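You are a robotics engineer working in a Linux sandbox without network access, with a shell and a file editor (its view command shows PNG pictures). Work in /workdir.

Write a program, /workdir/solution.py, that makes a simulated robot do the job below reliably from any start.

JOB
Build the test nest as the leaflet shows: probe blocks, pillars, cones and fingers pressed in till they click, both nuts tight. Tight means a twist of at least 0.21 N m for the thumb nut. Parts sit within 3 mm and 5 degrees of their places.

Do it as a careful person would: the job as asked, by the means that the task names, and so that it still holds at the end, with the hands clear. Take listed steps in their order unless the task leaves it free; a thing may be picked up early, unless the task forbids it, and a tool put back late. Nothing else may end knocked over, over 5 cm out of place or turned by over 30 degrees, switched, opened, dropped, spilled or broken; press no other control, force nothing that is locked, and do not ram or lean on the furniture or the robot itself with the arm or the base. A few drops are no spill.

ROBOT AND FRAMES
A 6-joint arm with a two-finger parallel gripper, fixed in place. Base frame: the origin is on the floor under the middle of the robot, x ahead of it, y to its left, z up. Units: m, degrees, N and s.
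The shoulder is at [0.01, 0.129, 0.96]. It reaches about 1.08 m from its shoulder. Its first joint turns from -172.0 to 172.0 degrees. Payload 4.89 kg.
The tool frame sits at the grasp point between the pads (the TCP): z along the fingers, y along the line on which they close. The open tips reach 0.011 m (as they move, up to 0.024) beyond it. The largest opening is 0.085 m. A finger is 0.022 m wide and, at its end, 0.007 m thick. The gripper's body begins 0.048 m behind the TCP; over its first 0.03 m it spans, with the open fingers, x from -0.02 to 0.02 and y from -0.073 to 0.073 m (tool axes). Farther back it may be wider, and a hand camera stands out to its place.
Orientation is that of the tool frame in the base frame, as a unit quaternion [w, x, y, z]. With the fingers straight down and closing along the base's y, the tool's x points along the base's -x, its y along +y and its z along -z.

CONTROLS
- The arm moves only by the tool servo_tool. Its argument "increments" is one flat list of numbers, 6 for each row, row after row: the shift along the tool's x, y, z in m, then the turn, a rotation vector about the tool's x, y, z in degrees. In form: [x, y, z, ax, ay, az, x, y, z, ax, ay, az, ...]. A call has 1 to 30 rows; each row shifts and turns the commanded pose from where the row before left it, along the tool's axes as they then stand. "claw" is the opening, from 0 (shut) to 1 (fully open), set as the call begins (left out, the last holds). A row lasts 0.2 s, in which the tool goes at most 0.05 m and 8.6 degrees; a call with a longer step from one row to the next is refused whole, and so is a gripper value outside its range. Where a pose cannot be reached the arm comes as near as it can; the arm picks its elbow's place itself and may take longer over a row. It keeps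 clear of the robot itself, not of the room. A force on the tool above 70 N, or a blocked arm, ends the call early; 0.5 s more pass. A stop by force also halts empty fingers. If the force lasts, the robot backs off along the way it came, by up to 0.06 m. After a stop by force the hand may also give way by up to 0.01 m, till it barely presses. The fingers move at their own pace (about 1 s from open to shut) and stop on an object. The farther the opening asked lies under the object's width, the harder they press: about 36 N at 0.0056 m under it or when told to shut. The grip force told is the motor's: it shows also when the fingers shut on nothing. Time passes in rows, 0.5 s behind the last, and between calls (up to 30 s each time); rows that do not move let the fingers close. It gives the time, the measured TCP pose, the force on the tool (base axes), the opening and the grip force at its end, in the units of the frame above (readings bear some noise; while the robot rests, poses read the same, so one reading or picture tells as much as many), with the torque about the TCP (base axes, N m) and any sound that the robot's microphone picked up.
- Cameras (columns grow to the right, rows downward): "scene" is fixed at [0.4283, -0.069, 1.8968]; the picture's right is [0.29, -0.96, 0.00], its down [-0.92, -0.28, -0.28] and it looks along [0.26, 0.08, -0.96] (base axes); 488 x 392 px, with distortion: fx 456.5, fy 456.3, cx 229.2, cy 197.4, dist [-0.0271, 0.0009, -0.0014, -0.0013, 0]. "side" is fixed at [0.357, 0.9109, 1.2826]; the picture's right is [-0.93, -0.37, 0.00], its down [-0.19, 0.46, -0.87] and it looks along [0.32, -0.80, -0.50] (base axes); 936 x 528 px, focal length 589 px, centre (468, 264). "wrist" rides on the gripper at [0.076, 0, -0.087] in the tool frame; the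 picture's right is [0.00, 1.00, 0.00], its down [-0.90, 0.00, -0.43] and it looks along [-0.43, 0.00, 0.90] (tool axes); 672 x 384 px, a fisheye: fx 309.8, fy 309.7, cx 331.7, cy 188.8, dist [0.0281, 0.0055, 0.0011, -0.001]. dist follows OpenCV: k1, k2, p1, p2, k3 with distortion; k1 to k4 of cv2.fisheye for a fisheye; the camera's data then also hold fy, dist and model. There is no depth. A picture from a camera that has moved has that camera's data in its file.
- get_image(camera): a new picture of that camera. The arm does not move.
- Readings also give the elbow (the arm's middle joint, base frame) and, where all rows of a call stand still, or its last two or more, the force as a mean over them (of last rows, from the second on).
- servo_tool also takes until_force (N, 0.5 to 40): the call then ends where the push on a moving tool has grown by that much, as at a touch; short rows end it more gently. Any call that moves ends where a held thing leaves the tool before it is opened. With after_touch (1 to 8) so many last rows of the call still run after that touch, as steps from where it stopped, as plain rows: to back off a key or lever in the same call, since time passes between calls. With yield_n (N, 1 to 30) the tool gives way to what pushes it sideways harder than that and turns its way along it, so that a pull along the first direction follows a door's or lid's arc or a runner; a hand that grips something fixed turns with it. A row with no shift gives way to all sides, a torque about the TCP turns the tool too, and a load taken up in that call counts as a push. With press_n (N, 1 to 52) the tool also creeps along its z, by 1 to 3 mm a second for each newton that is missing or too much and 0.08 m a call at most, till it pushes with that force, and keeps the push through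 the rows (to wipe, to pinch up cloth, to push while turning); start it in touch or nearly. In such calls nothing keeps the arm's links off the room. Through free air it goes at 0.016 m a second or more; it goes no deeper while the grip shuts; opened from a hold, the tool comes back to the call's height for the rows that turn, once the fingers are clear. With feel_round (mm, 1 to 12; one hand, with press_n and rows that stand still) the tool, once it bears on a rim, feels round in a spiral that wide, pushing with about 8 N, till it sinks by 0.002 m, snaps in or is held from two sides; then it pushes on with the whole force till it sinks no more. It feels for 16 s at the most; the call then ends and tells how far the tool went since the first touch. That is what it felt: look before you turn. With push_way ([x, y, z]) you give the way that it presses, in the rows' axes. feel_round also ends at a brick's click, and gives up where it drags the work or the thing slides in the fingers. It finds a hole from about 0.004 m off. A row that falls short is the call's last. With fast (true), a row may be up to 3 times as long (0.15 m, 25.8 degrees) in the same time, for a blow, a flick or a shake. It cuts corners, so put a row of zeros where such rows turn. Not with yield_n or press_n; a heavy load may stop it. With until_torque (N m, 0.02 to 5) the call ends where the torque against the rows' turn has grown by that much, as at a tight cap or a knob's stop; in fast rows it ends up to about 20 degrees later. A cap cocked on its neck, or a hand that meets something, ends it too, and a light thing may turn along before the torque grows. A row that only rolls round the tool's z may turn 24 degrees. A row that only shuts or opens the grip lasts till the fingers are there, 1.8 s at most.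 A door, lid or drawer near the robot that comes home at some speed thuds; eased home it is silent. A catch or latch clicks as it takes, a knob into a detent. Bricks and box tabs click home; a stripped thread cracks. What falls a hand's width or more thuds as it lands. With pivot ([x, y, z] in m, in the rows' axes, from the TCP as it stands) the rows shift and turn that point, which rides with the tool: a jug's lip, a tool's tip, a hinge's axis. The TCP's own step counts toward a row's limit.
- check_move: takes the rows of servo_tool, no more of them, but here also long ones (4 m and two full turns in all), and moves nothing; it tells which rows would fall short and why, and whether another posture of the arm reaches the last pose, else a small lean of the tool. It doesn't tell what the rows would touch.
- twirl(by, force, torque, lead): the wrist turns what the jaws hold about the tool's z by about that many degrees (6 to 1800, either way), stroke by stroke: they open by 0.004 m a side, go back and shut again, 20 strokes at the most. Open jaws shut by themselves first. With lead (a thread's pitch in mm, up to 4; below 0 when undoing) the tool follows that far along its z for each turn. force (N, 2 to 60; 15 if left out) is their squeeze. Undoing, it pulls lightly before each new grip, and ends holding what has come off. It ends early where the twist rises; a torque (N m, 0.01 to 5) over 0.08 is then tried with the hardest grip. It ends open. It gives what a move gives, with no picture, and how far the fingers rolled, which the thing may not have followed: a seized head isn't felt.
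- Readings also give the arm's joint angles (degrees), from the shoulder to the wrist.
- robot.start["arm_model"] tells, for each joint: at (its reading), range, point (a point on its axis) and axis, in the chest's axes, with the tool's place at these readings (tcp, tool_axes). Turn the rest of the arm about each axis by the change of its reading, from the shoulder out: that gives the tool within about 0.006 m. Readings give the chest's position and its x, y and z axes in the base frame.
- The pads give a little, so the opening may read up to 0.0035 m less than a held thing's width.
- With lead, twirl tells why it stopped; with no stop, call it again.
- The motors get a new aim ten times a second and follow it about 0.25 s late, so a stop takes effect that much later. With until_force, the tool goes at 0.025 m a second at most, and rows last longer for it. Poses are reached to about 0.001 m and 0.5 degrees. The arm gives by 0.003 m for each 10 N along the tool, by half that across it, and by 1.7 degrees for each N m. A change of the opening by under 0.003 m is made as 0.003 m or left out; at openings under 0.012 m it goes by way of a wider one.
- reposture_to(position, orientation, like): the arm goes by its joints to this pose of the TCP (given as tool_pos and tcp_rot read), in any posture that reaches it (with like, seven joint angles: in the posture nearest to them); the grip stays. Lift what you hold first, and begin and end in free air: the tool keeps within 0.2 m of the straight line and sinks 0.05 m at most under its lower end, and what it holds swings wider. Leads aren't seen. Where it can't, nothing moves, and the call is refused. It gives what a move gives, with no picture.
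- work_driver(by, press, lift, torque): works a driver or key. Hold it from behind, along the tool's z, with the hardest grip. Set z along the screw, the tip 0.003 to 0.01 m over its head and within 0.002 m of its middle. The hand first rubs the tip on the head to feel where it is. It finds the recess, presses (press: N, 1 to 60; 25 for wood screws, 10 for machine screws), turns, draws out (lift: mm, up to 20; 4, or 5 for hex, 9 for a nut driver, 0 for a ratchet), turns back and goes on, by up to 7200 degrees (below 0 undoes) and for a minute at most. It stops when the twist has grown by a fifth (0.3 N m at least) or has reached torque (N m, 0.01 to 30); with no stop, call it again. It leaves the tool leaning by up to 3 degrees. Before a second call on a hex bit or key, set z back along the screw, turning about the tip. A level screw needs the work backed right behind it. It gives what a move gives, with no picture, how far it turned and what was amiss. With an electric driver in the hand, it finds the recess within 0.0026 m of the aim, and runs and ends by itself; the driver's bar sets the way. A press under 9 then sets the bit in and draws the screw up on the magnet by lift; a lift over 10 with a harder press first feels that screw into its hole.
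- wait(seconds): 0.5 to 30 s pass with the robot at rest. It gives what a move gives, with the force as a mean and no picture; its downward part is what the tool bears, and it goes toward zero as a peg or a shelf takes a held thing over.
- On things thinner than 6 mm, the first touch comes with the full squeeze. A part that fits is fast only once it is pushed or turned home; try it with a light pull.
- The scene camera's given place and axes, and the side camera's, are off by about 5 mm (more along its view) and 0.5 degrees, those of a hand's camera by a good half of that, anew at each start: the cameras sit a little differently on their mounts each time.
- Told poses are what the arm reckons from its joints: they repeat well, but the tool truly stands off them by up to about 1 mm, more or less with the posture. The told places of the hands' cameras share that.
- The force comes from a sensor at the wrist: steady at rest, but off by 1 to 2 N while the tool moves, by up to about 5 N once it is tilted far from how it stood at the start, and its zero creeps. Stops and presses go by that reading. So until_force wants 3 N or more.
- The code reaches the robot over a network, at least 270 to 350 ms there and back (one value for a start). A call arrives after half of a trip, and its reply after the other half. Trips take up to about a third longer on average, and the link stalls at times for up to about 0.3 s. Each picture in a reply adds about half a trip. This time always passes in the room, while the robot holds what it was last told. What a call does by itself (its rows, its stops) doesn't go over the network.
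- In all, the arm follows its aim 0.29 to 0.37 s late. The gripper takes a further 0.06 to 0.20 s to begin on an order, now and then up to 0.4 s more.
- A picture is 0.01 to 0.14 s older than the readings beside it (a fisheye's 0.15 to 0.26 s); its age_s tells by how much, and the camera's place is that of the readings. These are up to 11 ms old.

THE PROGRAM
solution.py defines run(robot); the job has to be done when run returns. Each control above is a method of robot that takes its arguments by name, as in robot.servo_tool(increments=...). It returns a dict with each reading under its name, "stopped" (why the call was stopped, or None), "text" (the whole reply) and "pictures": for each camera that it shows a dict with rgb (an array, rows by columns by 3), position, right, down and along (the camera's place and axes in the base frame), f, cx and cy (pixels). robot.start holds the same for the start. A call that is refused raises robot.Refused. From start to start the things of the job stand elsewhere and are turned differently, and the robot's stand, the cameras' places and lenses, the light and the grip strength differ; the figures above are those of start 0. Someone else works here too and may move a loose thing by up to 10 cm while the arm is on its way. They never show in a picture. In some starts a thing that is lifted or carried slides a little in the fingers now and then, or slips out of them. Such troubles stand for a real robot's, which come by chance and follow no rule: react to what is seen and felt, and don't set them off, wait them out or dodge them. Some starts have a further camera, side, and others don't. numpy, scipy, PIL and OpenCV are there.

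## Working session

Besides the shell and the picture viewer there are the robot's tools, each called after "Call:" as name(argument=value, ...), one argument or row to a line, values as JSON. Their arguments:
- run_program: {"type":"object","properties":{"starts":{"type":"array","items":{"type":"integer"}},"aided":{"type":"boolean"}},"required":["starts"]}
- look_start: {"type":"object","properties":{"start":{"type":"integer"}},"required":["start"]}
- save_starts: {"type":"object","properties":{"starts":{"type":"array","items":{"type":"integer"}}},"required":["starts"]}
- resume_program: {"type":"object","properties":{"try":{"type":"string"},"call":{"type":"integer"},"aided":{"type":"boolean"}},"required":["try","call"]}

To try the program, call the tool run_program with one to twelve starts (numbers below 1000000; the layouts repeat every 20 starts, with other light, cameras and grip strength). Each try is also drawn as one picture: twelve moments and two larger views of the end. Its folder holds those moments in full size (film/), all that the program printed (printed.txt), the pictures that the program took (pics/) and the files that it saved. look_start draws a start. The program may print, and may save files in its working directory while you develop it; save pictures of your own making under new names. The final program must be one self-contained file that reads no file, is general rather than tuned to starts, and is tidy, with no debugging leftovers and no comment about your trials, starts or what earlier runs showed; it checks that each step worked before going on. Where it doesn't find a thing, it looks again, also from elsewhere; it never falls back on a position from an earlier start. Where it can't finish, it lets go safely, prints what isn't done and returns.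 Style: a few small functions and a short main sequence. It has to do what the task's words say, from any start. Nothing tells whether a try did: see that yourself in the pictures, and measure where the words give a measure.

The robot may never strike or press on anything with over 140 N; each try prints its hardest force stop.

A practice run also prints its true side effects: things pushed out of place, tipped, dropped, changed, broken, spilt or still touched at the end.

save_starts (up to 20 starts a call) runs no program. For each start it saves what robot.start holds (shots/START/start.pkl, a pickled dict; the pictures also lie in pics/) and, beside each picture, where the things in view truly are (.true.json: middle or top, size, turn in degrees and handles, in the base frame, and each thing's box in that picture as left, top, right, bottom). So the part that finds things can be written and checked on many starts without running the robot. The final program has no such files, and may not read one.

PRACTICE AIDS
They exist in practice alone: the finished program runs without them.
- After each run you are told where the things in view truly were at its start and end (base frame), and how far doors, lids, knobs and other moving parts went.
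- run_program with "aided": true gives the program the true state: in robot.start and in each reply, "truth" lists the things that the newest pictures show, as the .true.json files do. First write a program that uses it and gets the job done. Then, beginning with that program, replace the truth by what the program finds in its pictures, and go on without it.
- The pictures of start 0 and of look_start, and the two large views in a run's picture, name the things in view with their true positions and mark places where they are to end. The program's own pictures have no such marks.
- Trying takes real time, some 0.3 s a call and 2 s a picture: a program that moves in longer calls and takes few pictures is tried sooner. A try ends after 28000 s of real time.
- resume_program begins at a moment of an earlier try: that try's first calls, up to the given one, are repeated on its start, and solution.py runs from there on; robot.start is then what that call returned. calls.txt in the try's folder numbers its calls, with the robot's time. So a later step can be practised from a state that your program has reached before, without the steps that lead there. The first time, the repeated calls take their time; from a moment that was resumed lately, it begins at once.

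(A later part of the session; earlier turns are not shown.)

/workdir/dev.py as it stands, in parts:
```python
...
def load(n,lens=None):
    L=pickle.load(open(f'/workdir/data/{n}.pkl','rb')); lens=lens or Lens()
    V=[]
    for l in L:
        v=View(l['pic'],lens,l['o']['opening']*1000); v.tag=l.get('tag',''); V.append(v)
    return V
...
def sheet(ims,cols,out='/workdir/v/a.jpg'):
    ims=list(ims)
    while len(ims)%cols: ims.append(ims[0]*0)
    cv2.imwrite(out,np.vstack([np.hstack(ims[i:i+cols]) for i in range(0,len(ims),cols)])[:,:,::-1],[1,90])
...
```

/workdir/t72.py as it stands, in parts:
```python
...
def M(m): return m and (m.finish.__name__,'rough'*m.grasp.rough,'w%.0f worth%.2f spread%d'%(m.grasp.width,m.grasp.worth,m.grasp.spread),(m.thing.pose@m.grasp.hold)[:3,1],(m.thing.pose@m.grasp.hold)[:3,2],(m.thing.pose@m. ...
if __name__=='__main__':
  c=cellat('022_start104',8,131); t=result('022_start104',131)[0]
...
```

```bash
cd /workdir; cat src/b_parts.py src/f_grasp.py; cat dev.py; wc -l runs/024_start158/calls.txt
```

```text
# ------------------------------------------------------------------ the parts

@dataclass(eq=False)
class Stance:
    """A way to rest on a top at z = 0, and the marks that then show: (shade, convex shape), the plainest first."""
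    rest: np.ndarray
    marks: list


@dataclass(eq=False)
class Kind:
    """A kind of thing. Its origin lies on the face that it sits on in the nest, z points up."""
    name: str
    solids: list                               # convex pieces, the body first
    stances: list
    count: int = 1
    large: bool = False
    spots: list = field(default_factory=list)  # (shade, points) that tell which way round it lies
    hold: tuple = ()                           # a plate's: place of the finger tips, turn of the hand, width, drop
    pegs: tuple = ()                           # where along x it has pegs

    @property
    def top(self):
        return np.concatenate(self.solids)[:, 2].max()

    @property
    def peg_length(self):
        return -np.concatenate(self.solids)[:, 2].min()

    @property
    def middle(self):
        return (self.solids[0].min(axis=0) + self.solids[0].max(axis=0)) / 2


@dataclass(eq=False)
class Thing:
    kind: Kind
    marks: list
    pose: np.ndarray
    score: float = 1
    seated: bool = False

    @property
    def middle(self):
        return placed(self.pose, self.kind.middle)


def holes(radius, z, places):
    return [('hole', disc(radius, z, x, y)) for x, y in places]


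def on_side(radius):
    return shift(z=radius) @ turn(X, 90)


def large_kind(name, solids, height, marks, hold=()):
    return Kind(name, solids, [Stance(shift(z=height), marks)], large=True, hold=hold)


def block_kind(name, shade, length, width, pitch):
    body, probes = box(length, width, 0, 21), box(length - 6, width - 6, 21, 31)
    pegs = (-pitch / 2, pitch / 2)
    row = np.linspace(5 - length / 2, length / 2 - 5, 12)
    rests = on_side(width / 2), shift(), shift(z=length / 2) @ turn(Y, 90)
    return Kind(name + ' block', [body, probes] + [rod(2.3, -10, 0, x) for x in pegs],
                [Stance(rest, [(shade, bevelled(body, 0.9))]) for rest in rests], pegs=pegs,
                spots=[('olive', [(x, y, 26.5) for x in row]) for y in (4.5 - width / 2, width / 2 - 4.5)])


def pin_kind(name, shade, solids, radius, count):
    marks = [(shade, solid) for solid in solids]
    return Kind(name, solids, [Stance(on_side(radius), marks), Stance(shift(), marks)], count, pegs=(0,))


RODS = [(-97.6, 0), (97.6, 0)]
PILLAR_HOLES = [(-78, 58), (78, 58), (-78, -58), (78, -58)]
BLOCK_HOLES = [(-40, 28), (-40, 8), (26, 22), (42, 22), (-16, -28), (16, -28)]
CONE_HOLES = [(-40, 61.5), (-69, 30), (40, -61.5), (69, -30)]
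FINGER_HOLES = [(-35, 0), (35, 0)]
PILLAR_RACK, CONE_RACK = ([(x, y) for x in (-75, -25, 25, 75)] for y in (-40, -100))
BLOCK_RACK = [(-75, 20), (-75, 40), (-21, 30), (11, 30), (62, 30), (78, 30)]
FINGER_RACK = [(-28, 105.5), (28, 105.5)]
KNOBS = [rod(9, 8, 30, 92, 50), rod(9, 8, 30, -92, -50)]
WINDOWS = [tile(43.5, 15, 8, 0, -28), tile(17.5, 29.5, 8, -40, 18), tile(29, 21, 8, 34, 22)]
HOLDER_SHAPE = [box(220, 260, -15, 0), box(100, 30, 0, 52, 0, 105.5)]
LEAN = turn(X, 60)

BASE = large_kind('base', [box(230, 160, -21, 0)] + [rod(4, 0, 98, *p) for p in RODS], 21,
                  [('dark', box(230, 160, -21, 0))] + holes(2.85, 0, PILLAR_HOLES) + holes(2.35, 0, BLOCK_HOLES))
HOLDER = large_kind('holder', HOLDER_SHAPE, 15, [('dark', solid) for solid in HOLDER_SHAPE]
                    + holes(3.8, 0, PILLAR_RACK) + holes(3.3, 0, CONE_RACK + BLOCK_RACK) + holes(3.8, 52, FINGER_RACK))
LEAFLET = large_kind('leaflet', [placed(LEAN, box(426, 302, -4, 2, 0, 150)), box(426, 400, 0, 6, 0, 200)], 2,
                     [('dark', placed(LEAN, tile(91, 63, 0, 151.5, 46))),
                      ('white', placed(LEAN, tile(420, 297, 0, 0, 148.5)))])
CARRIER = large_kind('carrier plate', [box(220, 146, 0, 8)] + KNOBS, 16,
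                     [('gold', tile(220, 146, 8))] + holes(4.2, 8, RODS) + holes(2.35, 8, CONE_HOLES)
                     + [('hole', knob) for knob in KNOBS] + [('pale', window) for window in WINDOWS],
                     ((0, -54.25, 1.5), 0, 37, 4.5))
BOARD = large_kind('board', [box(125, 110, 0, 1.6), box(26, 18, 0, 17, -11.3, 30), box(27, 20, 0, 15, -2.4, 11),
                             box(22, 15, 0, 13, 31, 41), box(112, 98, 0, 9)], 16,
                   [('green', np.r_[tile(125, 90, 1.6), tile(105, 110, 1.6)]), ('lime', box(22, 15, 2, 11, 31, 41)),
                    ('gold', box(9, 18, 2, 13, -11.3, 10.5)), ('gold', box(9, 18, 2, 13, 6.5, 12)),
                    ('white', box(10, 25, 2, 8, -50.5, -19))], ((-2.4, 8, 4.6), 90, 26.5, 0))
BAR_TOP = [('olive', tile(226, 30, 12))] + holes(4.2, 12, RODS) + holes(2.9, 12, FINGER_HOLES)
BAR_EDGE = [('olive', box(226, 30, 0, 12))] + BAR_TOP[1:] + [(s, c * (1, -1, 0)) for s, c in BAR_TOP[1:]]
BAR = Kind('press bar', [box(226, 30, 0, 12)],
           [Stance(shift(z=16), BAR_TOP), Stance(shift(), BAR_TOP), Stance(on_side(15), BAR_EDGE)], large=True)
RED = block_kind('red', 'red', 32, 20, 20)
BLUE = block_kind('blue', 'blue', 46, 18, 32)
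YELLOW = block_kind('yellow', 'gold', 32, 24, 16)
PILLAR = pin_kind('pillar', 'gold', [rod(7, 0, 25), np.r_[rod(2.75, -7, 0), disc(1.2, -9.4)]], 7, 4)
CONE = pin_kind('cone', 'white', [np.r_[rod(6, 0, 10), disc(2, 20)], np.r_[rod(2.4, -4.5, 0), disc(1, -6.6)]], 6, 4)
SLEEVE = Kind('sleeve', [rod(10, 0, 40)], [Stance(shift(), [('hole', disc(4.3, 40)), ('white', disc(10, 40))]),
                                           Stance(on_side(10), [('white', rod(10, 0, 40))])], 2)
NUT = Kind('thumb nut', [rod(15, 0, 12)], [Stance(shift(), [('orange', rod(15, 0, 12)), ('hole', disc(4.2, 12))])], 2)
FINGER_SHAPE = [rod(7.5, 0, 13), np.r_[rod(2.8, -42, 0), disc(1, -49.5)]]
FINGER = Kind('finger', FINGER_SHAPE,
              [Stance(shift(), [('white', FINGER_SHAPE[0])]),
               Stance(shift(z=7.4) @ turn(X, 82.5), [('white', solid) for solid in FINGER_SHAPE])], 2, pegs=(0,))
FIXTURES = (HOLDER, BASE, LEAFLET)
LARGE_KINDS = FIXTURES + (CARRIER, BOARD, BAR)
SMALL_KINDS = (RED, BLUE, NUT, YELLOW, PILLAR, FINGER, SLEEVE, CONE)


# ------------------------------------------------------------------ choosing a grasp

DOWN = turn(Y, 180)
TILTS = [side * tilt for tilt in (5, 10, 15, 20, 30, 40, 50, 60) for side in (1, -1)] + [0]


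@dataclass
class Grasp:
    hold: np.ndarray   # the tool's pose in the thing's frame
    width: float
    worth: float
    short: float = 0   # how far over its place the thing has to be let go
    rough: bool = False  # the thing may turn as the fingers close
    spread: int = 5    # the room that the pads have around them

    @property
    def opening(self):
        return self.width + (7 if self.spread > 1 else 4.5)

    def pads(self, T):
        """Where the open finger tips are when the thing is at pose T."""
        return placed(T @ self.hold, [(0, side * (self.opening / 2 + 3), tip(self.opening)) for side in (-1, 1)])


def pinches(thing):
    """Where two fingers can close on a thing, in its frame: (direction, width, points of contact midway)."""
    kind, up = thing.kind, thing.pose[2, :3]
    low, high = kind.solids[0].min(axis=0), kind.solids[0].max(axis=0)
    if is_round(kind):
        line = np.arange(0.5, kind.solids[0][20, 2])[:, None] * Z
        ways = [turn(Z, yaw)[:3, 0] for yaw in range(0, 180, 15)] if abs(up[2]) > 0.9 else [unit(np.cross(Z, up))]
        found = [(way, high[0] - low[0], line) for way in ways]
    else:
        grid = [np.arange(a + 1.5, b, 3) for a, b in zip(low, high)]
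        found = [(way, high[k] - low[k], np.array(list(product(*grid[:k], [kind.middle[k]], *grid[k + 1:]))))
                 for k, way in enumerate((X, Y, Z)[:2 + (kind is BAR)])]
    if kind.pegs:
        ends = np.repeat([(x, 0, (kind.top - kind.peg_length) / 2) for x in kind.pegs], 8, axis=0)
        found.append((Z, kind.top + kind.peg_length, ends))
    steepest = 0.8 if kind is BAR else 0.55
    return [(way, width, contact) for way, width, contact in found if abs(way @ up) < steepest and width < 60]


def rough_pinches(thing):
    """Pinches for a thing that lies hemmed in: askew, or by the ends of its body, above the peg."""
    kind, up = thing.kind, thing.pose[2, :3]
    if kind is BAR:
        edge = np.array([(x, 11 * np.sign(up[1]), 6) for x in range(-9, 10)])
        yield placed(turn(X, 18 * np.sign(up[1])), Z), 18, edge
    if not is_round(kind) or abs(up[2]) > 0.5:
        return
    corners, length = np.concatenate(kind.solids), kind.solids[0][20, 2]
    across = unit(np.cross(Z, up)), np.linspace(1, length - 1, 6), 30
    lengthwise = Z, np.repeat([-kind.peg_length, kind.top], 3), 24
    for (way, stretch, most), share in product((across, lengthwise), (-1, -0.5, 0.5, 1)):
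        askew, contact = placed(turn(up, share * most), way), stretch[:, None] * Z
        low, high = (corners @ askew).min(), (corners @ askew).max()
        if high - low < 60:
            yield askew, high - low, contact + askew * ((low + high) / 2 - contact.mean(axis=0) @ askew)
    if kind is PILLAR:
        yield Z, length, np.tile(kind.middle + 5.3 * up, (6, 1))


def plate_grasps(kind):
    (x, y, z), yaw, width, short = kind.hold
    for tilt, flip in product((0, 8, -8, 15, -15), (0, 180)):
        frame = shift(x, y, z) @ turn(Z, yaw + flip) @ DOWN @ turn(Y, tilt)
        yield Grasp(frame @ shift(z=-tip(width) - 11 * np.sin(np.radians(abs(tilt)))), width, 1 - abs(tilt) / 30, short)


def grasps(thing, goal_up, margin, steepest, rough):
    """Ways to hold a thing that is to be set down with its direction goal_up pointing up.

    The pads stay clear of what it rests on now, and by margin of what it will rest on.
    The hand then leans by no more than steepest.
    """
    up, body = thing.pose[2, :3], thing.kind.solids[0]
    floors = [(up, (body @ up).min() + 0.5), (goal_up, (body @ goal_up).min() + margin)]
    for (across, width, contact), tilt in product((rough_pinches if rough else pinches)(thing), TILTS):
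        above_peg = rough and across is Z
        down = unit((up @ across) * across - up)
        frame = pose(np.c_[np.cross(across, down), across, down], contact.mean(axis=0)) @ turn(Y, tilt)
        slant = angle(-frame[:3, 2], goal_up)
        x, _, z = placed(inv(frame), contact).T
        for offset in () if slant > steepest else range(-8, 9) if steepest > 30 else (0,):
            corners = placed(frame, tile(22, width + 13, 0, offset))
            depths = [((corners @ n).min() - level) / -(frame[:3, 2] @ n) for n, level in floors]
            deepest = min(*depths, z.min() + (2 - 11 * abs(np.sin(np.radians(tilt))) if above_peg else 20))
            for depth in deepest - np.array([0, 2.5, 5, 8]):
                firmness = min(np.clip(np.minimum(11 - abs(x - offset), depth - z) / 2, 0, 1).sum() / 12, 1)
                short = max(0.5 - margin - (depths[1] - depth) * np.cos(np.radians(slant)), 0)
                cost = (tilt ** 2 + slant ** 2) / 30000 + (abs(offset) / 2 + deepest - depth + 3 * short) / 100
                hold = frame @ shift(offset, 0, depth - tip(width))
                for flip in (0, 180) if firmness > 0.25 else ():
                    yield Grasp(hold @ turn(Z, flip), width, firmness - cost, short, rough)


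def backed_off(T, distance):
    """A tool pose drawn back upward, square to the line on which the fingers close."""
    return shift(*unit(Z - T[2, 1] * T[:3, 1]) * distance) @ T


def is_workable(ground, T, grasp, spread, rise):
    return (in_reach(T, 2) and is_clear(ground, T, grasp.opening, spread) and is_clear(ground, T, grasp.width, 1)
            and all(is_clear(ground, backed_off(T, d), grasp.opening, spread) for d in (10, 28, max(rise, 45) + 5)))


def choose_grasp(thing, goals, ground, candidates, rise):
    """The best grasp that can take a thing and bring it to one of these poses: (grasp, goal), or None."""
    candidates = [replace(grasp, spread=spread, worth=grasp.worth - cost)
                  for grasp in candidates for spread, cost in ((5, 0), (3, 0.1), (1, 0.3))]
    dead_ends = Counter()
    for grasp in sorted(candidates, key=lambda grasp: -grasp.worth) if goals else ():
        taking, attitude = thing.pose @ grasp.hold, tuple(grasp.hold[:3, :3].round(2).ravel())
        if dead_ends[attitude] >= 4 or not is_workable(ground, taking, grasp, grasp.spread, 45):
            continue
        for spread in (8, 2):
            open_to = [goal for goal in goals
                       if is_workable(ground, raised(goal @ grasp.hold, grasp.short), grasp, spread, rise)]
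            if open_to:
                return grasp, min(open_to, key=lambda goal: strain(goal @ grasp.hold, taking))
        dead_ends[attitude] += 1
    return None


def choose_push(thing, ground):
    """Tool poses between which the shut fingers push a small thing to where it has more room, or None."""
    corners = placed(thing.pose, np.concatenate(thing.kind.solids))
    floor, run = corners[:, 2].min(), np.arange(8, 41, 8)[:, None]
    ways = [turn(Z, heading)[:3, 0] for heading in range(0, 360, 10)]
    ways = [way for way in ways if abs(ground.at(thing.middle + run * way, 4) - floor).max() < 4]
    ways.sort(key=lambda way: ground.at(thing.middle + 40 * way + disc(35, 0), 15).mean())
    for way, tilt, side, yaw in product(ways, (0, 20, -20), (0, 6, -6), (90, -90, 0, 180)):
        across, behind = np.cross(Z, way), ((thing.middle - corners) @ way).max() + 17
        frame = pose(np.c_[way, across, Z], (*(thing.middle - behind * way + side * across)[:2], floor + 3))
        start = frame @ turn(Z, yaw) @ DOWN @ turn(Y, tilt) @ shift(z=-tip(0) - abs(tilt) / 5)
        end = shift(*way * 45) @ start
        if all(is_clear(ground, raised(T, up), 0, 2) for T in (start, *steps(start, end, 15)) for up in (0, 45)):
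            return start, end
    return None


def strain(T, other, travel=0.3):
    """How far the joints at a pose are from an easy posture, and from those at another pose."""
    joints = joints_for(T)
    return norm((joints - (0, 0, 80, 0, 90, 0)) * (0, 0, 1, 0, 1, 0.3)) + travel * norm(joints - joints_for(other))
import pickle,json,glob,sys,time
exec(''.join(open(f).read() for f in sorted(glob.glob('/workdir/src/[a-y]_*.py'))))
np.set_printoptions(precision=2,suppress=True,linewidth=220)
TRUTH=json.load(open('/workdir/data/truth.json'))
def load(n,lens=None):
    L=pickle.load(open(f'/workdir/data/{n}.pkl','rb')); lens=lens or Lens()
    V=[]
    for l in L:
        v=View(l['pic'],lens,l['o']['opening']*1000); v.tag=l.get('tag',''); V.append(v)
    return V
def truth(n,name): return [t for t in TRUTH[str(n)] if name in t['name']]
def draw(view,items,centre=None,half=60,size=360,text=''):
    if centre is None: im=view.rgb.copy(); s=1; o=np.zeros(2)
    else:
        c=view.pixels(np.array(centre)).round().astype(int); o=c-half; s=size/(2*half)
        c=np.clip(c,-50,720)
        im=np.pad(view.rgb,((500,500),(500,500),(0,0)))[c[1]-half+500:c[1]+half+500,c[0]-half+500:c[0]+half+500]
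        im=cv2.resize(im,(size,size),interpolation=cv2.INTER_CUBIC)
    for marks,T in items:
        for sh,(P,uv,n) in outline(marks,T,view).items():
            e=edge_strength(view,sh,uv,n)
            for p,k in zip((uv-o+.5)*s-.5,e): cv2.circle(im,tuple((p*16).astype(int)),16,(0,255,0) if k>.5 else (255,0,255),-1,cv2.LINE_AA,4)
    cv2.putText(im,text,(4,16),0,.5,(255,255,0),2);cv2.putText(im,text,(4,16),0,.5,(0,0,0),1)
    return im
def sheet(ims,cols,out='/workdir/v/a.jpg'):
    ims=list(ims)
    while len(ims)%cols: ims.append(ims[0]*0)
    cv2.imwrite(out,np.vstack([np.hstack(ims[i:i+cols]) for i in range(0,len(ims),cols)])[:,:,::-1],[1,90])
MOUNTS=pickle.load(open('/workdir/data/mounts.pkl','rb'))
def loadc(n): return load(n,Lens(MOUNTS[n]))
def closeups(V,name): return [(v,1000*np.array(eval(v.tag[v.tag.index('['):]))) for v in V if name in v.tag and '[' in v.tag]
def patch(view,T,w,h,res):
    u=(np.arange(int(w/res))+.5)*res-w/2; v=h/2-(np.arange(int(h/res))+.5)*res
    P=placed(T,np.stack(np.broadcast_arrays(u[None],v[:,None],0),-1))
    return cv2.remap(view.rgb,np.float32(view.pixels(P)),None,cv2.INTER_CUBIC)
def grid(im,res,step=5):
    im=np.ascontiguousarray(im); h,w=im.shape[:2]
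    for i in range(-60,61):
        for j in range(-60,61):
            x,y=int(w/2+i*step/res),int(h/2-j*step/res)
            if 0<=x<w and 0<=y<h: cv2.circle(im,(x,y),2 if i==0 or j==0 else 1,(255,0,255),-1)
    return im
KINDS={k.name:k for k in (HOLDER,BASE,CARRIER,BOARD,LEAFLET,BAR,RED,BLUE,YELLOW,NUT,PILLAR,SLEEVE,FINGER,CONE)}
def loadk(n): return [Thing(KINDS[a],KINDS[a].stances[i].marks,T,s) for a,i,T,s in pickle.load(open(f'/workdir/data/k{n}.pkl','rb'))]
def loads(n):
    V=loadc(n); S=[v for v in V if v.tag=='survey']
    t=np.median([np.percentile(v.rgb[40:230,100:570],70,axis=(0,1)) for v in S],0); V[0].lens.tint=t/t.mean()
    return V,S
def topview(S,things,g=None,step=1.1):
    im,P=mosaic(S,g or Ground([t for t in things if t.kind.large and t.kind is not LEAFLET]),8,step); im=np.ascontiguousarray(np.clip(im[::-1,::-1]*190,0,255).astype(np.uint8))
    for t in things:
        for s in t.kind.solids:
            c=placed(t.pose,s); uv=np.c_[P[0,-1,1]-c[:,1],P[-1,0,0]-c[:,0]]/step
            cv2.polylines(im,[cv2.convexHull(np.int32(uv*16))],True,(255,0,255),1,cv2.LINE_AA,4)
        cv2.putText(im,'%s%.0f'%(t.kind.name[:2],t.score*100),tuple(np.int32(uv.max(0))),0,.45,(200,0,0),1,cv2.LINE_AA)
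    return im
def des(L): return [Thing(KINDS[a],KINDS[a].stances[i].marks,T,s,se) for a,i,T,s,se in L]
def runview(run,i,lens=None):
    d=pickle.load(open(glob.glob(f'/workdir/runs/{run}*/p{i}.pkl')[0],'rb')); v=View.__new__(View)
    v.rgb,v.told,v.focal,v.middle,v.bend,v.shades=d['rgb'],d['told'],d['focal'],d['middle'],d['bend'],{}
    v.free=np.unpackbits(d['free']).reshape(v.rgb.shape[:2]); v.lens=lens or Lens(d['state']['mount'],d['state']['tint'])
    v.things=des(d['state']['things']); v.tool=d['tool']; v.opening=d['opening']; v.held=d['held'] and des(d['held'])[0]
    return v
def result(run,i): return des(pickle.load(open(glob.glob(f'/workdir/runs/{run}*/r{i}.pkl')[0],'rb')))
def runscan(run,first=1,lens=None):
    lens=lens or Lens(); S=[runview(run,i,lens) for i in range(first,first+18)]
    t=np.median([np.percentile(v.rgb[40:230,100:570],70,axis=(0,1)) for v in S],0); lens.tint=t/t.mean(); return S
def D(t): return 'None' if t is None else '%s %s tilt%.0f sc%.2f' % (t.kind.name, np.round(t.middle,1), angle(t.pose[:3, 2], Z), t.score)
876 runs/024_start158/calls.txt
```

```bash
cd /workdir; grep -n -v get_image runs/024_start158/calls.txt | cut -c1-200 | awk 'NR>=1' | sed -n 1,6p; echo ...; sed -n 640,720p runs/024_start158/calls.txt | cut -c1-220; ls runs/024_start158/pics | tail -5; cat runs/024_start158/pics/$(ls runs/024_start158/pics | grep json | tail -1); cat src/c_vision.py | sed -n 1,90p
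```

```text
1:1 2.4 s servo_tool
2:2 5.6 s servo_tool
4:4 8.4 s servo_tool
6:6 11.4 s servo_tool
8:8 14.2 s servo_tool
10:10 17.0 s servo_tool
...
640 1435.2 s servo_tool
641 1438.2 s servo_tool
642 1441.3 s servo_tool
643 1443.2 s servo_tool
644 1444.5 s servo_tool
645 1451.9 s servo_tool
646 1453.0 s servo_tool
647 1453.3 s get_image
648 1454.5 s servo_tool
649 1460.3 s servo_tool
650 1462.2 s servo_tool
651 1463.5 s servo_tool
652 1465.4 s servo_tool
653 1471.8 s servo_tool
654 1472.1 s get_image
655 1474.6 s servo_tool
656 1474.9 s get_image
657 1478.2 s servo_tool
658 1478.5 s get_image
659 1481.0 s servo_tool
660 1481.3 s get_image
661 1484.6 s servo_tool
662 1484.9 s get_image
663 1487.4 s servo_tool
664 1487.7 s get_image
665 1491.0 s servo_tool
666 1491.3 s get_image
667 1494.0 s servo_tool
668 1494.3 s get_image
669 1497.5 s servo_tool
670 1500.2 s servo_tool
671 1500.5 s get_image
672 1502.4 s servo_tool
673 1502.7 s get_image
674 1505.4 s servo_tool
675 1509.4 s servo_tool
676 1512.5 s servo_tool
677 1514.4 s servo_tool
678 1515.8 s servo_tool
679 1523.2 s servo_tool
680 1526.1 s servo_tool
681 1526.3 s get_image
682 1527.9 s servo_tool
683 1529.3 s servo_tool
684 1531.0 s servo_tool
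685 1532.3 s servo_tool
686 1534.2 s servo_tool
687 1537.3 s servo_tool
688 1537.6 s get_image
689 1539.5 s servo_tool
690 1539.8 s get_image
691 1542.9 s servo_tool
692 1551.1 s servo_tool
693 1553.3 s servo_tool
694 1553.6 s get_image
695 1555.7 s servo_tool
696 1556.0 s get_image
697 1561.0 s servo_tool
698 1565.5 s servo_tool
699 1565.8 s get_image
700 1567.8 s servo_tool
701 1568.0 s get_image
702 1576.9 s servo_tool
703 1579.8 s servo_tool
704 1580.1 s get_image
705 1582.0 s servo_tool
706 1582.2 s get_image
707 1589.8 s servo_tool
708 1592.7 s servo_tool
709 1593.0 s get_image
710 1594.9 s servo_tool
711 1595.2 s get_image
712 1602.3 s servo_tool
713 1605.1 s servo_tool
714 1605.4 s get_image
715 1607.9 s servo_tool
716 1608.2 s get_image
717 1610.7 s servo_tool
718 1611.0 s get_image
719 1613.5 s servo_tool
720 1613.8 s get_image
935_wrist.png
939_wrist.json
939_wrist.png
941_wrist.json
941_wrist.png
{"position": [0.563, -0.6506, 0.9937], "right": [0.21, -0.9777, 0.0015], "down": [-0.9684, -0.2077, 0.138], "along": [-0.1346, -0.0304, -0.9905], "f": 309.8, "cx": 331.7, "cy": 188.8, "fy": 309.7, "dist": [0.0281, 0.0055, 0.0011, -0.001], "model": "fisheye", "age_s": 0.198}

# ------------------------------------------------------------------ pictures

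SHADES = {  # weights of red, green and blue that make a colour stand out
    'red': (1.2, -2, .8), 'blue': (-1.5, 0, 1.5), 'gold': (.7, .7, -1.4), 'orange': (1, 0, -1),
    'olive': (0, 2, -2), 'green': (-1.5, 3, -1.5), 'lime': (-1, 1, 0), 'pale': (-.5, -.5, 1),
    'white': (.3, .5, 1.2), 'dark': (-.33, -.33, -.33), 'hole': (-.33, -.33, -.33)}


@dataclass
class Lens:
    """What is learnt about the hand camera: the error of its mount and its colour cast."""
    mount: np.ndarray = field(default_factory=lambda: np.eye(4))
    tint: np.ndarray = field(default_factory=lambda: np.ones(3))
    calibrated: bool = False


class View:
    """A picture of the hand camera, with the fingers masked out."""

    def __init__(self, picture, lens, opening):
        self.rgb, self.lens, self.shades = picture['rgb'], lens, {}
        axes = np.array([picture['right'], picture['down'], picture['along']]).T
        self.told = pose(Rotation.from_matrix(axes).as_matrix(), 1000 * np.array(picture['position']))
        self.focal = np.array([picture['f'], picture['fy']])
        self.middle = np.array([picture['cx'], picture['cy']])
        self.bend = np.r_[picture['dist'][::-1], 1]
        rows, columns = np.indices(self.rgb.shape[:2])
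        in_circle = np.hypot(columns - self.middle[0], rows - self.middle[1]) < 350
        self.free = np.pad(np.uint8(in_circle)[4:-4, 4:-4], 4)
        self.hide(finger_solids(opening), self.told @ inv(CAMERA))

    def hide(self, solids, T):
        """Mask out what some solids at a pose cover."""
        for solid in solids:
            hull = cv2.convexHull(self.pixels(placed(T, solid)).round().astype(np.int32))
            cv2.fillConvexPoly(self.free, hull, 0)
            cv2.polylines(self.free, [hull], True, 0, 4 if self.lens.calibrated else 30)

    @property
    def pose(self):
        return self.told @ self.lens.mount

    def pixels(self, points):
        q = placed(inv(self.pose), points)
        r = np.hypot(q[..., 0], q[..., 1]) + 1e-9
        a = np.arctan2(r, q[..., 2])
        return q[..., :2] * (a * np.polyval(self.bend, a * a) / r)[..., None] * self.focal + self.middle

    def shows(self, uv):
        return sample(self.free, uv) > 0

    def shade(self, name):
        """How strongly each pixel has a colour, or for 'light' how bright its surroundings are."""
        if name not in self.shades:
            rgb = self.rgb / np.float32(self.lens.tint)
            if name == 'light':
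                self.shades[name] = cv2.GaussianBlur(rgb.max(axis=2), (0, 0), 2.5) + 15
            else:
                self.shades[name] = cv2.GaussianBlur(rgb @ np.float32(SHADES[name]), (0, 0), 0.7)
        return self.shades[name]


def sample(image, uv):
    """The image's values at an array of places, 0 outside it."""
    flat = np.float32(uv).reshape(-1, 2)
    grid = np.resize(flat, (len(flat) // 512 + 1, 512, 2))
    values = cv2.remap(image, grid, None, cv2.INTER_LINEAR)
    return values.reshape(-1, *image.shape[2:])[:len(flat)].reshape(*uv.shape[:-1], *image.shape[2:])


# ------------------------------------------------------------------ fitting outlines

def rim(corners):
    """The silhouette of a convex shape given in camera axes: its corners in order, or None if unseen."""
    if corners[:, 2].min() < 10:
        return None
    if is_flat(corners):
        facing = unit(np.cross(corners[1] - corners[0], corners[2] - corners[1])) @ unit(corners.mean(axis=0))
        if facing > -0.2:
            return None
    return corners[cv2.convexHull(np.float32(corners[:, :2] / corners[:, 2:]), returnPoints=False).ravel()]


def is_flat(corners):
    return abs((corners - corners[0]) @ unit(np.cross(corners[1] - corners[0], corners[2] - corners[1]))).max() < 1e-3


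def covered(loop, points):
```

```bash
cd /workdir; export OMP_NUM_THREADS=1; ls runs/024_start158/pics | grep -E '^(6[4-9]|7[0-2])[0-9]_wrist.png' | tr '\n' ' '; cat > t80.py <<'E'
from dev import *
ims=[]
for n in sys.argv[2:]:
    im=cv2.imread(f'runs/{sys.argv[1]}/pics/{int(n):03d}_wrist.png')[:,:,::-1].copy()
    cv2.putText(im,n,(4,20),0,.7,(255,255,0),2); ims.append(im)
sheet(ims,3)
E
sed -n 720,876p runs/024_start158/calls.txt | awk '{printf "%s:%s:%s ", $1,$2,substr($4,1,1)}'
```

```text
641_wrist.png 648_wrist.png 655_wrist.png 658_wrist.png 665_wrist.png 672_wrist.png 674_wrist.png 677_wrist.png 679_wrist.png 687_wrist.png 697_wrist.png 699_wrist.png 707_wrist.png 714_wrist.png 716_wrist.png 718_wrist.png 720_wrist.png 722_wrist.png 724_wrist.png 726_wrist.png 729_wrist.png 720:1613.8:g 721:1616.3:s 722:1616.6:g 723:1619.5:s 724:1619.8:g 725:1622.3:s 726:1622.6:g 727:1625.2:s 728:1625.5:g 729:1628.0:s 730:1628.3:g 731:1630.8:s 732:1631.1:g 733:1633.6:s 734:1633.9:g 735:1636.6:s 736:1636.9:g 737:1639.9:s 738:1640.2:g 739:1642.7:s 740:1643.0:g 741:1645.5:s 742:1645.8:g 743:1648.3:s 744:1648.6:g 745:1651.2:s 746:1651.4:g 747:1654.0:s 748:1654.3:g 749:1683.1:s 750:1690.9:s 751:1692.4:s 752:1692.7:g 753:1695.5:s 754:1695.8:g 755:1699.1:s 756:1702.0:s 757:1702.3:g 758:1704.2:s 759:1704.5:g 760:1709.5:s 761:1712.0:s 762:1712.3:g 763:1714.4:s 764:1714.7:g 765:1719.7:s 766:1722.6:s 767:1722.9:g 768:1725.0:s 769:1725.3:g 770:1731.7:s 771:1734.3:s 772:1734.6:g 773:1737.3:s 774:1737.6:g 775:1740.1:s 776:1740.4:g 777:1742.9:s 778:1743.2:g 779:1745.9:s 780:1746.2:g 781:1748.9:s 782:1749.2:g 783:1751.9:s 784:1752.2:g 785:1754.7:s 786:1755.0:g 787:1757.5:s 788:1757.8:g 789:1760.3:s 790:1760.6:g 791:1763.3:s 792:1763.6:g 793:1767.1:s 794:1767.4:g 795:1769.8:s 796:1770.1:g 797:1772.8:s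 798:1773.1:g 799:1775.7:s 800:1776.0:g 801:1778.5:s 802:1778.8:g 803:1781.3:s 804:1781.6:g 805:1784.1:s 806:1784.4:g 807:1811.4:s 808:1819.0:s 809:1820.1:s 810:1820.3:g 811:1822.5:s 812:1822.8:g 813:1827.4:s 814:1829.9:s 815:1830.2:g 816:1832.3:s 817:1832.6:g 818:1838.7:s 819:1841.1:s 820:1841.4:g 821:1843.3:s 822:1843.6:g 823:1851.2:s 824:1854.0:s 825:1854.3:g 826:1857.0:s 827:1857.3:g 828:1859.8:s 829:1860.1:g 830:1862.7:s 831:1862.9:g 832:1865.7:s 833:1866.0:g 834:1868.7:s 835:1869.0:g 836:1871.5:s 837:1871.8:g 838:1874.3:s 839:1874.6:g 840:1877.1:s 841:1877.4:g 842:1879.9:s 843:1880.2:g 844:1882.7:s 845:1883.0:g 846:1885.8:s 847:1886.0:g 848:1889.0:s 849:1889.3:g 850:1891.8:s 851:1892.1:g 852:1894.7:s 853:1894.9:g 854:1897.5:s 855:1897.7:g 856:1900.3:s 857:1900.6:g 858:1903.1:s 859:1903.4:g 860:1934.2:s 861:1942.8:s 862:1945.2:s 863:1945.5:g 864:1947.6:s 865:1947.9:g 866:1953.9:s 867:1957.0:s 868:1957.3:g 869:1959.2:s 870:1959.5:g 871:1965.6:s 872:1968.5:s 873:1968.8:g 874:1970.9:s 875:1971.2:g 876:1975.6:s 
```

```bash
cd /workdir; export OMP_NUM_THREADS=1; cat > t80.py <<'E'
from dev import *
import os
def picmap(run):
    calls=[l.split() for l in open(f'runs/{run}/calls.txt')]
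    g=[int(c[0]) for c in calls if c[3]=='get_image']
    p=sorted(int(f.split('_')[0]) for f in os.listdir(f'runs/{run}/pics') if f.endswith('wrist.png'))
    p=[x for x in p if x>0]
    assert len(g)==len(p),(len(g),len(p))
    return dict(zip(g,p))
def pic(run,n):
    d=json.load(open(f'runs/{run}/pics/{n:03d}_wrist.json')); d['rgb']=cv2.imread(f'runs/{run}/pics/{n:03d}_wrist.png')[:,:,::-1].copy(); return d
if __name__=='__main__':
    M=picmap(sys.argv[1]); ims=[]
    for n in sys.argv[2:]:
        im=pic(sys.argv[1],M[int(n)])['rgb']
        cv2.putText(im,n,(4,20),0,.7,(255,255,0),2); ims.append(im)
    sheet(ims,3)
E
python t80.py 024_start158 671 673 681 688 690 694 696 699 701 704 706 709
```

```text
(no output)
```

View /workdir/v/a.jpg

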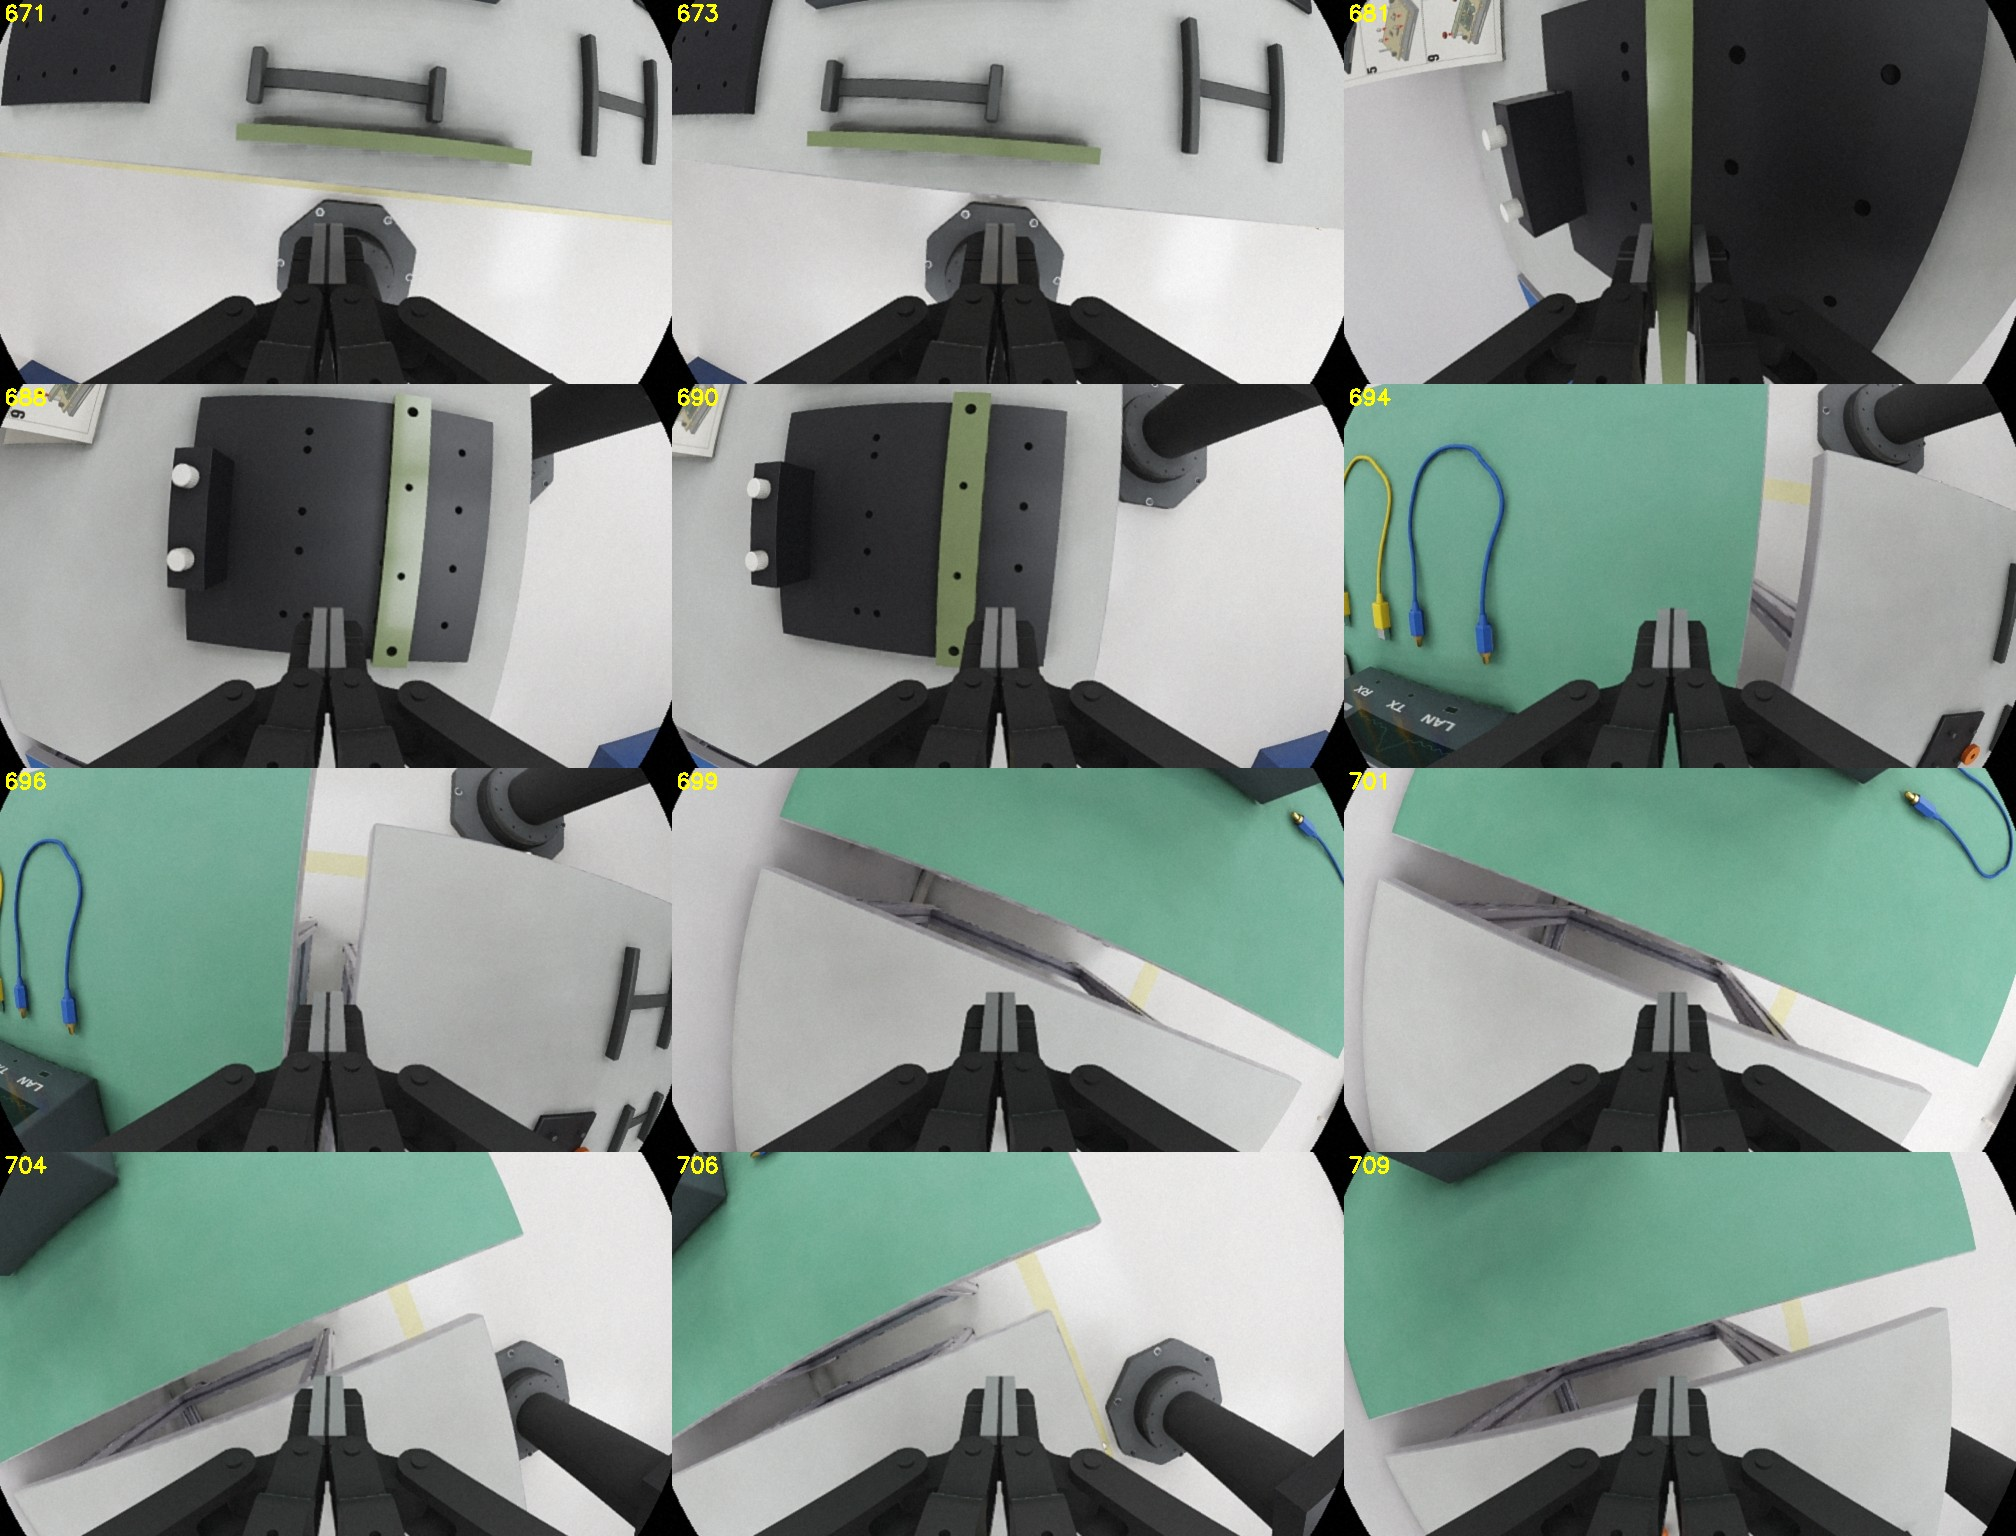

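```bash
cd /workdir; export OMP_NUM_THREADS=1; sed -n 1,64p runs/024_start158/calls.txt | awk '{printf "%s:%s:%s ", $1,$2,substr($4,1,1)}'; sed -n 90,215p src/c_vision.py
```

```text
1:2.4:s 2:5.6:s 3:5.9:g 4:8.4:s 5:8.7:g 6:11.4:s 7:11.7:g 8:14.2:s 9:14.5:g 10:17.0:s 11:17.3:g 12:19.8:s 13:20.1:g 14:22.4:s 15:22.7:g 16:25.2:s 17:25.5:g 18:28.2:s 19:28.5:g 20:31.0:s 21:31.3:g 22:33.8:s 23:34.1:g 24:36.6:s 25:36.9:g 26:40.2:s 27:40.5:g 28:43.1:s 29:43.4:g 30:45.9:s 31:46.1:g 32:48.7:s 33:49.0:g 34:51.5:s 35:51.7:g 36:54.5:s 37:54.7:g 38:61.3:s 39:68.5:s 40:71.8:s 41:72.1:g 42:74.6:s 43:74.9:g 44:78.2:s 45:78.5:g 46:81.0:s 47:81.2:g 48:84.5:s 49:84.8:g 50:87.3:s 51:87.6:g 52:90.9:s 53:91.2:g 54:93.9:s 55:94.2:g 56:125.9:s 57:128.9:s 58:129.2:g 59:131.1:s 60:131.3:g 61:134.5:s 62:142.0:s 63:145.7:s 64:148.8:s def covered(loop, points):
    a, p = loop[:, :2] / loop[:, 2:], points[:, :2] / points[:, 2:]
    side, to = unit(np.roll(a, -1, axis=0) - a), p[:, None] - a
    return (side[:, 0] * to[..., 1] - side[:, 1] * to[..., 0] > -0.003).all(axis=1)


def outline(marks, T, view, ground=None):
    """Points along the visible outlines of a thing at pose T: {shade: (points, pixels, outward normals)}."""
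    to_camera = inv(view.pose) @ T
    loops = [(shade, rim(placed(to_camera, corners)), is_flat(corners)) for shade, corners in marks]
    loops = [entry for entry in loops if entry[1] is not None]
    found = {}
    for shade, loop, _ in loops:
        closed = np.r_[loop, loop[:1]]
        run = np.r_[0, np.cumsum(norm(np.diff(closed[:, :2] / closed[:, 2:], axis=0), axis=1))]
        count = int(np.clip(run[-1] * view.focal[0] / 2, 12, 70))
        at = (np.arange(count) + 0.5) * run[-1] / count
        edge = np.searchsorted(run, at) - 1
        along = closed[edge + 1] - closed[edge]
        points = closed[edge] + along * ((at - run[edge]) / (run[edge + 1] - run[edge]))[:, None]
        keep = np.ones(count, bool)
        for other_shade, other, flat in loops:
            if other is not loop and other_shade == shade and not flat:
                keep &= ~covered(other, points)
        found.setdefault(shade, []).append(np.stack([points, points + 0.1 * unit(along)])[:, keep])
    for shade, pairs in found.items():
        points, ahead = placed(view.pose, np.concatenate(pairs, axis=1))
        uv = view.pixels(points)
        normal = unit(view.pixels(ahead) - uv)[:, ::-1] * (1, -1)
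        keep = view.shows(uv)
        if ground is not None:
            keep &= ground.in_sight(points, view.pose[:3, 3])
        found[shade] = points[keep], uv[keep], normal[keep]
    return {shade: entry for shade, entry in found.items() if len(entry[0])}


def edge_strength(view, shade, uv, normal):
    """From 0 to 1, how clearly the shade falls off along the normals at these pixels."""
    image, across = view.shade(shade), normal[..., ::-1] * (1, -1)
    fall = sample(image, uv - normal) - sample(image, uv + normal)
    skew = abs(sample(image, uv - across) - sample(image, uv + across))
    contrast = np.maximum(fall - skew, 0) / (sample(view.shade('light'), uv) + 1)
    return contrast ** 2 / (contrast ** 2 + 0.07 ** 2)


def edge_offsets(view, shade, uv, normal, reach):
    """How far along each normal the picture has its edge, and how clear that edge is."""
    steps = np.arange(-reach - 1, reach + 1.1, 0.5)
    profile = sample(view.shade(shade), uv[:, None] + steps[:, None] * normal[:, None])
    fall, steps = profile[:, :-2] - profile[:, 2:], steps[1:-1]
    peak = (fall[:, 1:-1] >= fall[:, :-2]) & (fall[:, 1:-1] > fall[:, 2:])
    best = 1 + np.argmax(peak * fall[:, 1:-1] / (1 + (steps[1:-1] / reach) ** 2), axis=1)
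    rows = np.arange(len(uv))
    left, top, right = (fall[rows, best + k] for k in (-1, 0, 1))
    offset = steps[best] + np.clip(0.25 * (right - left) / (2 * top - left - right + 1e-6), -0.25, 0.25)
    return offset, peak[rows, best - 1] * edge_strength(view, shade, uv + offset[:, None] * normal, normal)


def leverage(frame, points, pull):
    """How pixels respond when the points shift and turn along the axes of a frame."""
    R = frame[:3, :3]
    return np.c_[pull @ R, np.radians(np.cross(points - frame[:3, 3], pull) @ R)]


def fit(marks, T, views, slack, reach=4, ground=None, frame=None, mount_slack=None):
    """Refine a pose so that the marks' outlines lie on the pictures' edges.

    slack tells how far it may shift and turn along the axes of frame (the room's, if none is given).
    With mount_slack the camera's mount is refined along with it.
    """
    frame = pose(place=T[:3, 3]) if frame is None else frame
    prior = np.r_[slack, np.zeros(6) if mount_slack is None else mount_slack]
    stiffness, state = np.diag(1 / (prior ** 2 + 1e-10)), np.zeros(12)
    start, lens = inv(frame) @ T, views[0].lens
    mount = lens.mount
    for span in np.maximum(reach * np.array([1, 1, 0.7, 0.5, 0.3, 0.2]), 1.5):
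        rows = []
        for view in views:
            for shade, (points, uv, normal) in outline(marks, T, view, ground).items():
                pull = 10 * np.stack([((view.pixels(points + d / 10) - uv) * normal).sum(1) for d in (X, Y, Z)], 1)
                rows.append(np.c_[leverage(frame @ twist(state[:6]), points, pull), -leverage(view.pose, points, pull),
                                  np.transpose(edge_offsets(view, shade, uv, normal, span))])
        if not rows:
            break
        rows = np.concatenate(rows)
        J, offset, clarity, step = rows[:, :12], rows[:, 12], rows[:, 13], np.zeros(12)
        for scale in (span, span / 2, span / 3, span / 3):
            weighted = J.T * (0.6 * clarity / (1 + ((offset - J @ step) / scale) ** 2) ** 2)
            step = np.linalg.solve(weighted @ J + stiffness, weighted @ offset - stiffness @ state)
        state += step
        T = frame @ twist(state[:6]) @ start
        if mount_slack is not None:
            lens.mount = mount @ twist(state[6:])
    return T


def agreement(marks, T, views, ground=None):
    """From 0 to 1, how much of the marks' outlines the pictures bear out."""
    strengths = [edge_strength(view, shade, uv, normal) for view in views
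                 for shade, (_, uv, normal) in outline(marks, T, view, ground).items()]
    return sum(s.sum() for s in strengths) / (sum(map(len, strengths)) + 5)


def slide(marks, T, views, shifts):
    """The shift of a pose that the pictures bear out best: (agreement, pose)."""
    total, count = np.zeros(len(shifts)), 5
    middle = placed(T, marks[0][1].mean(axis=0))
    for view in views:
        moves = view.pixels(middle + shifts) - view.pixels(middle)
        for shade, (_, uv, normal) in outline(marks, T, view).items():
            total += edge_strength(view, shade, uv[::2] + moves[:, None], normal[::2]).sum(axis=1)
            count += len(uv[::2])
    return total.max() / count, shift(*shifts[total.argmax()]) @ T


def tinge(kind, T, views):
    """From 0 to 1, how well a kind's telling spots have their shade, in the worst view that shows them."""
    shares = []
    for view in views if kind.spots else []:
        to_camera = inv(view.pose) @ T
        body = rim(placed(to_camera, kind.solids[0]))
        shown = [(shade, view.pixels(placed(T, points))) for shade, points in kind.spots
                 if body is not None and covered(body, placed(to_camera, points)).mean() < 0.5]
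        ratios = [sample(view.shade(shade), uv) / (sample(view.shade('light'), uv) + 1) for shade, uv in shown]
        shares.append(max((np.clip(2 * ratio, 0, 1).mean() for ratio in ratios), default=np.nan))
    return np.nanmean(shares) if np.isfinite(shares).any() else 0.2 * bool(kind.spots)
```

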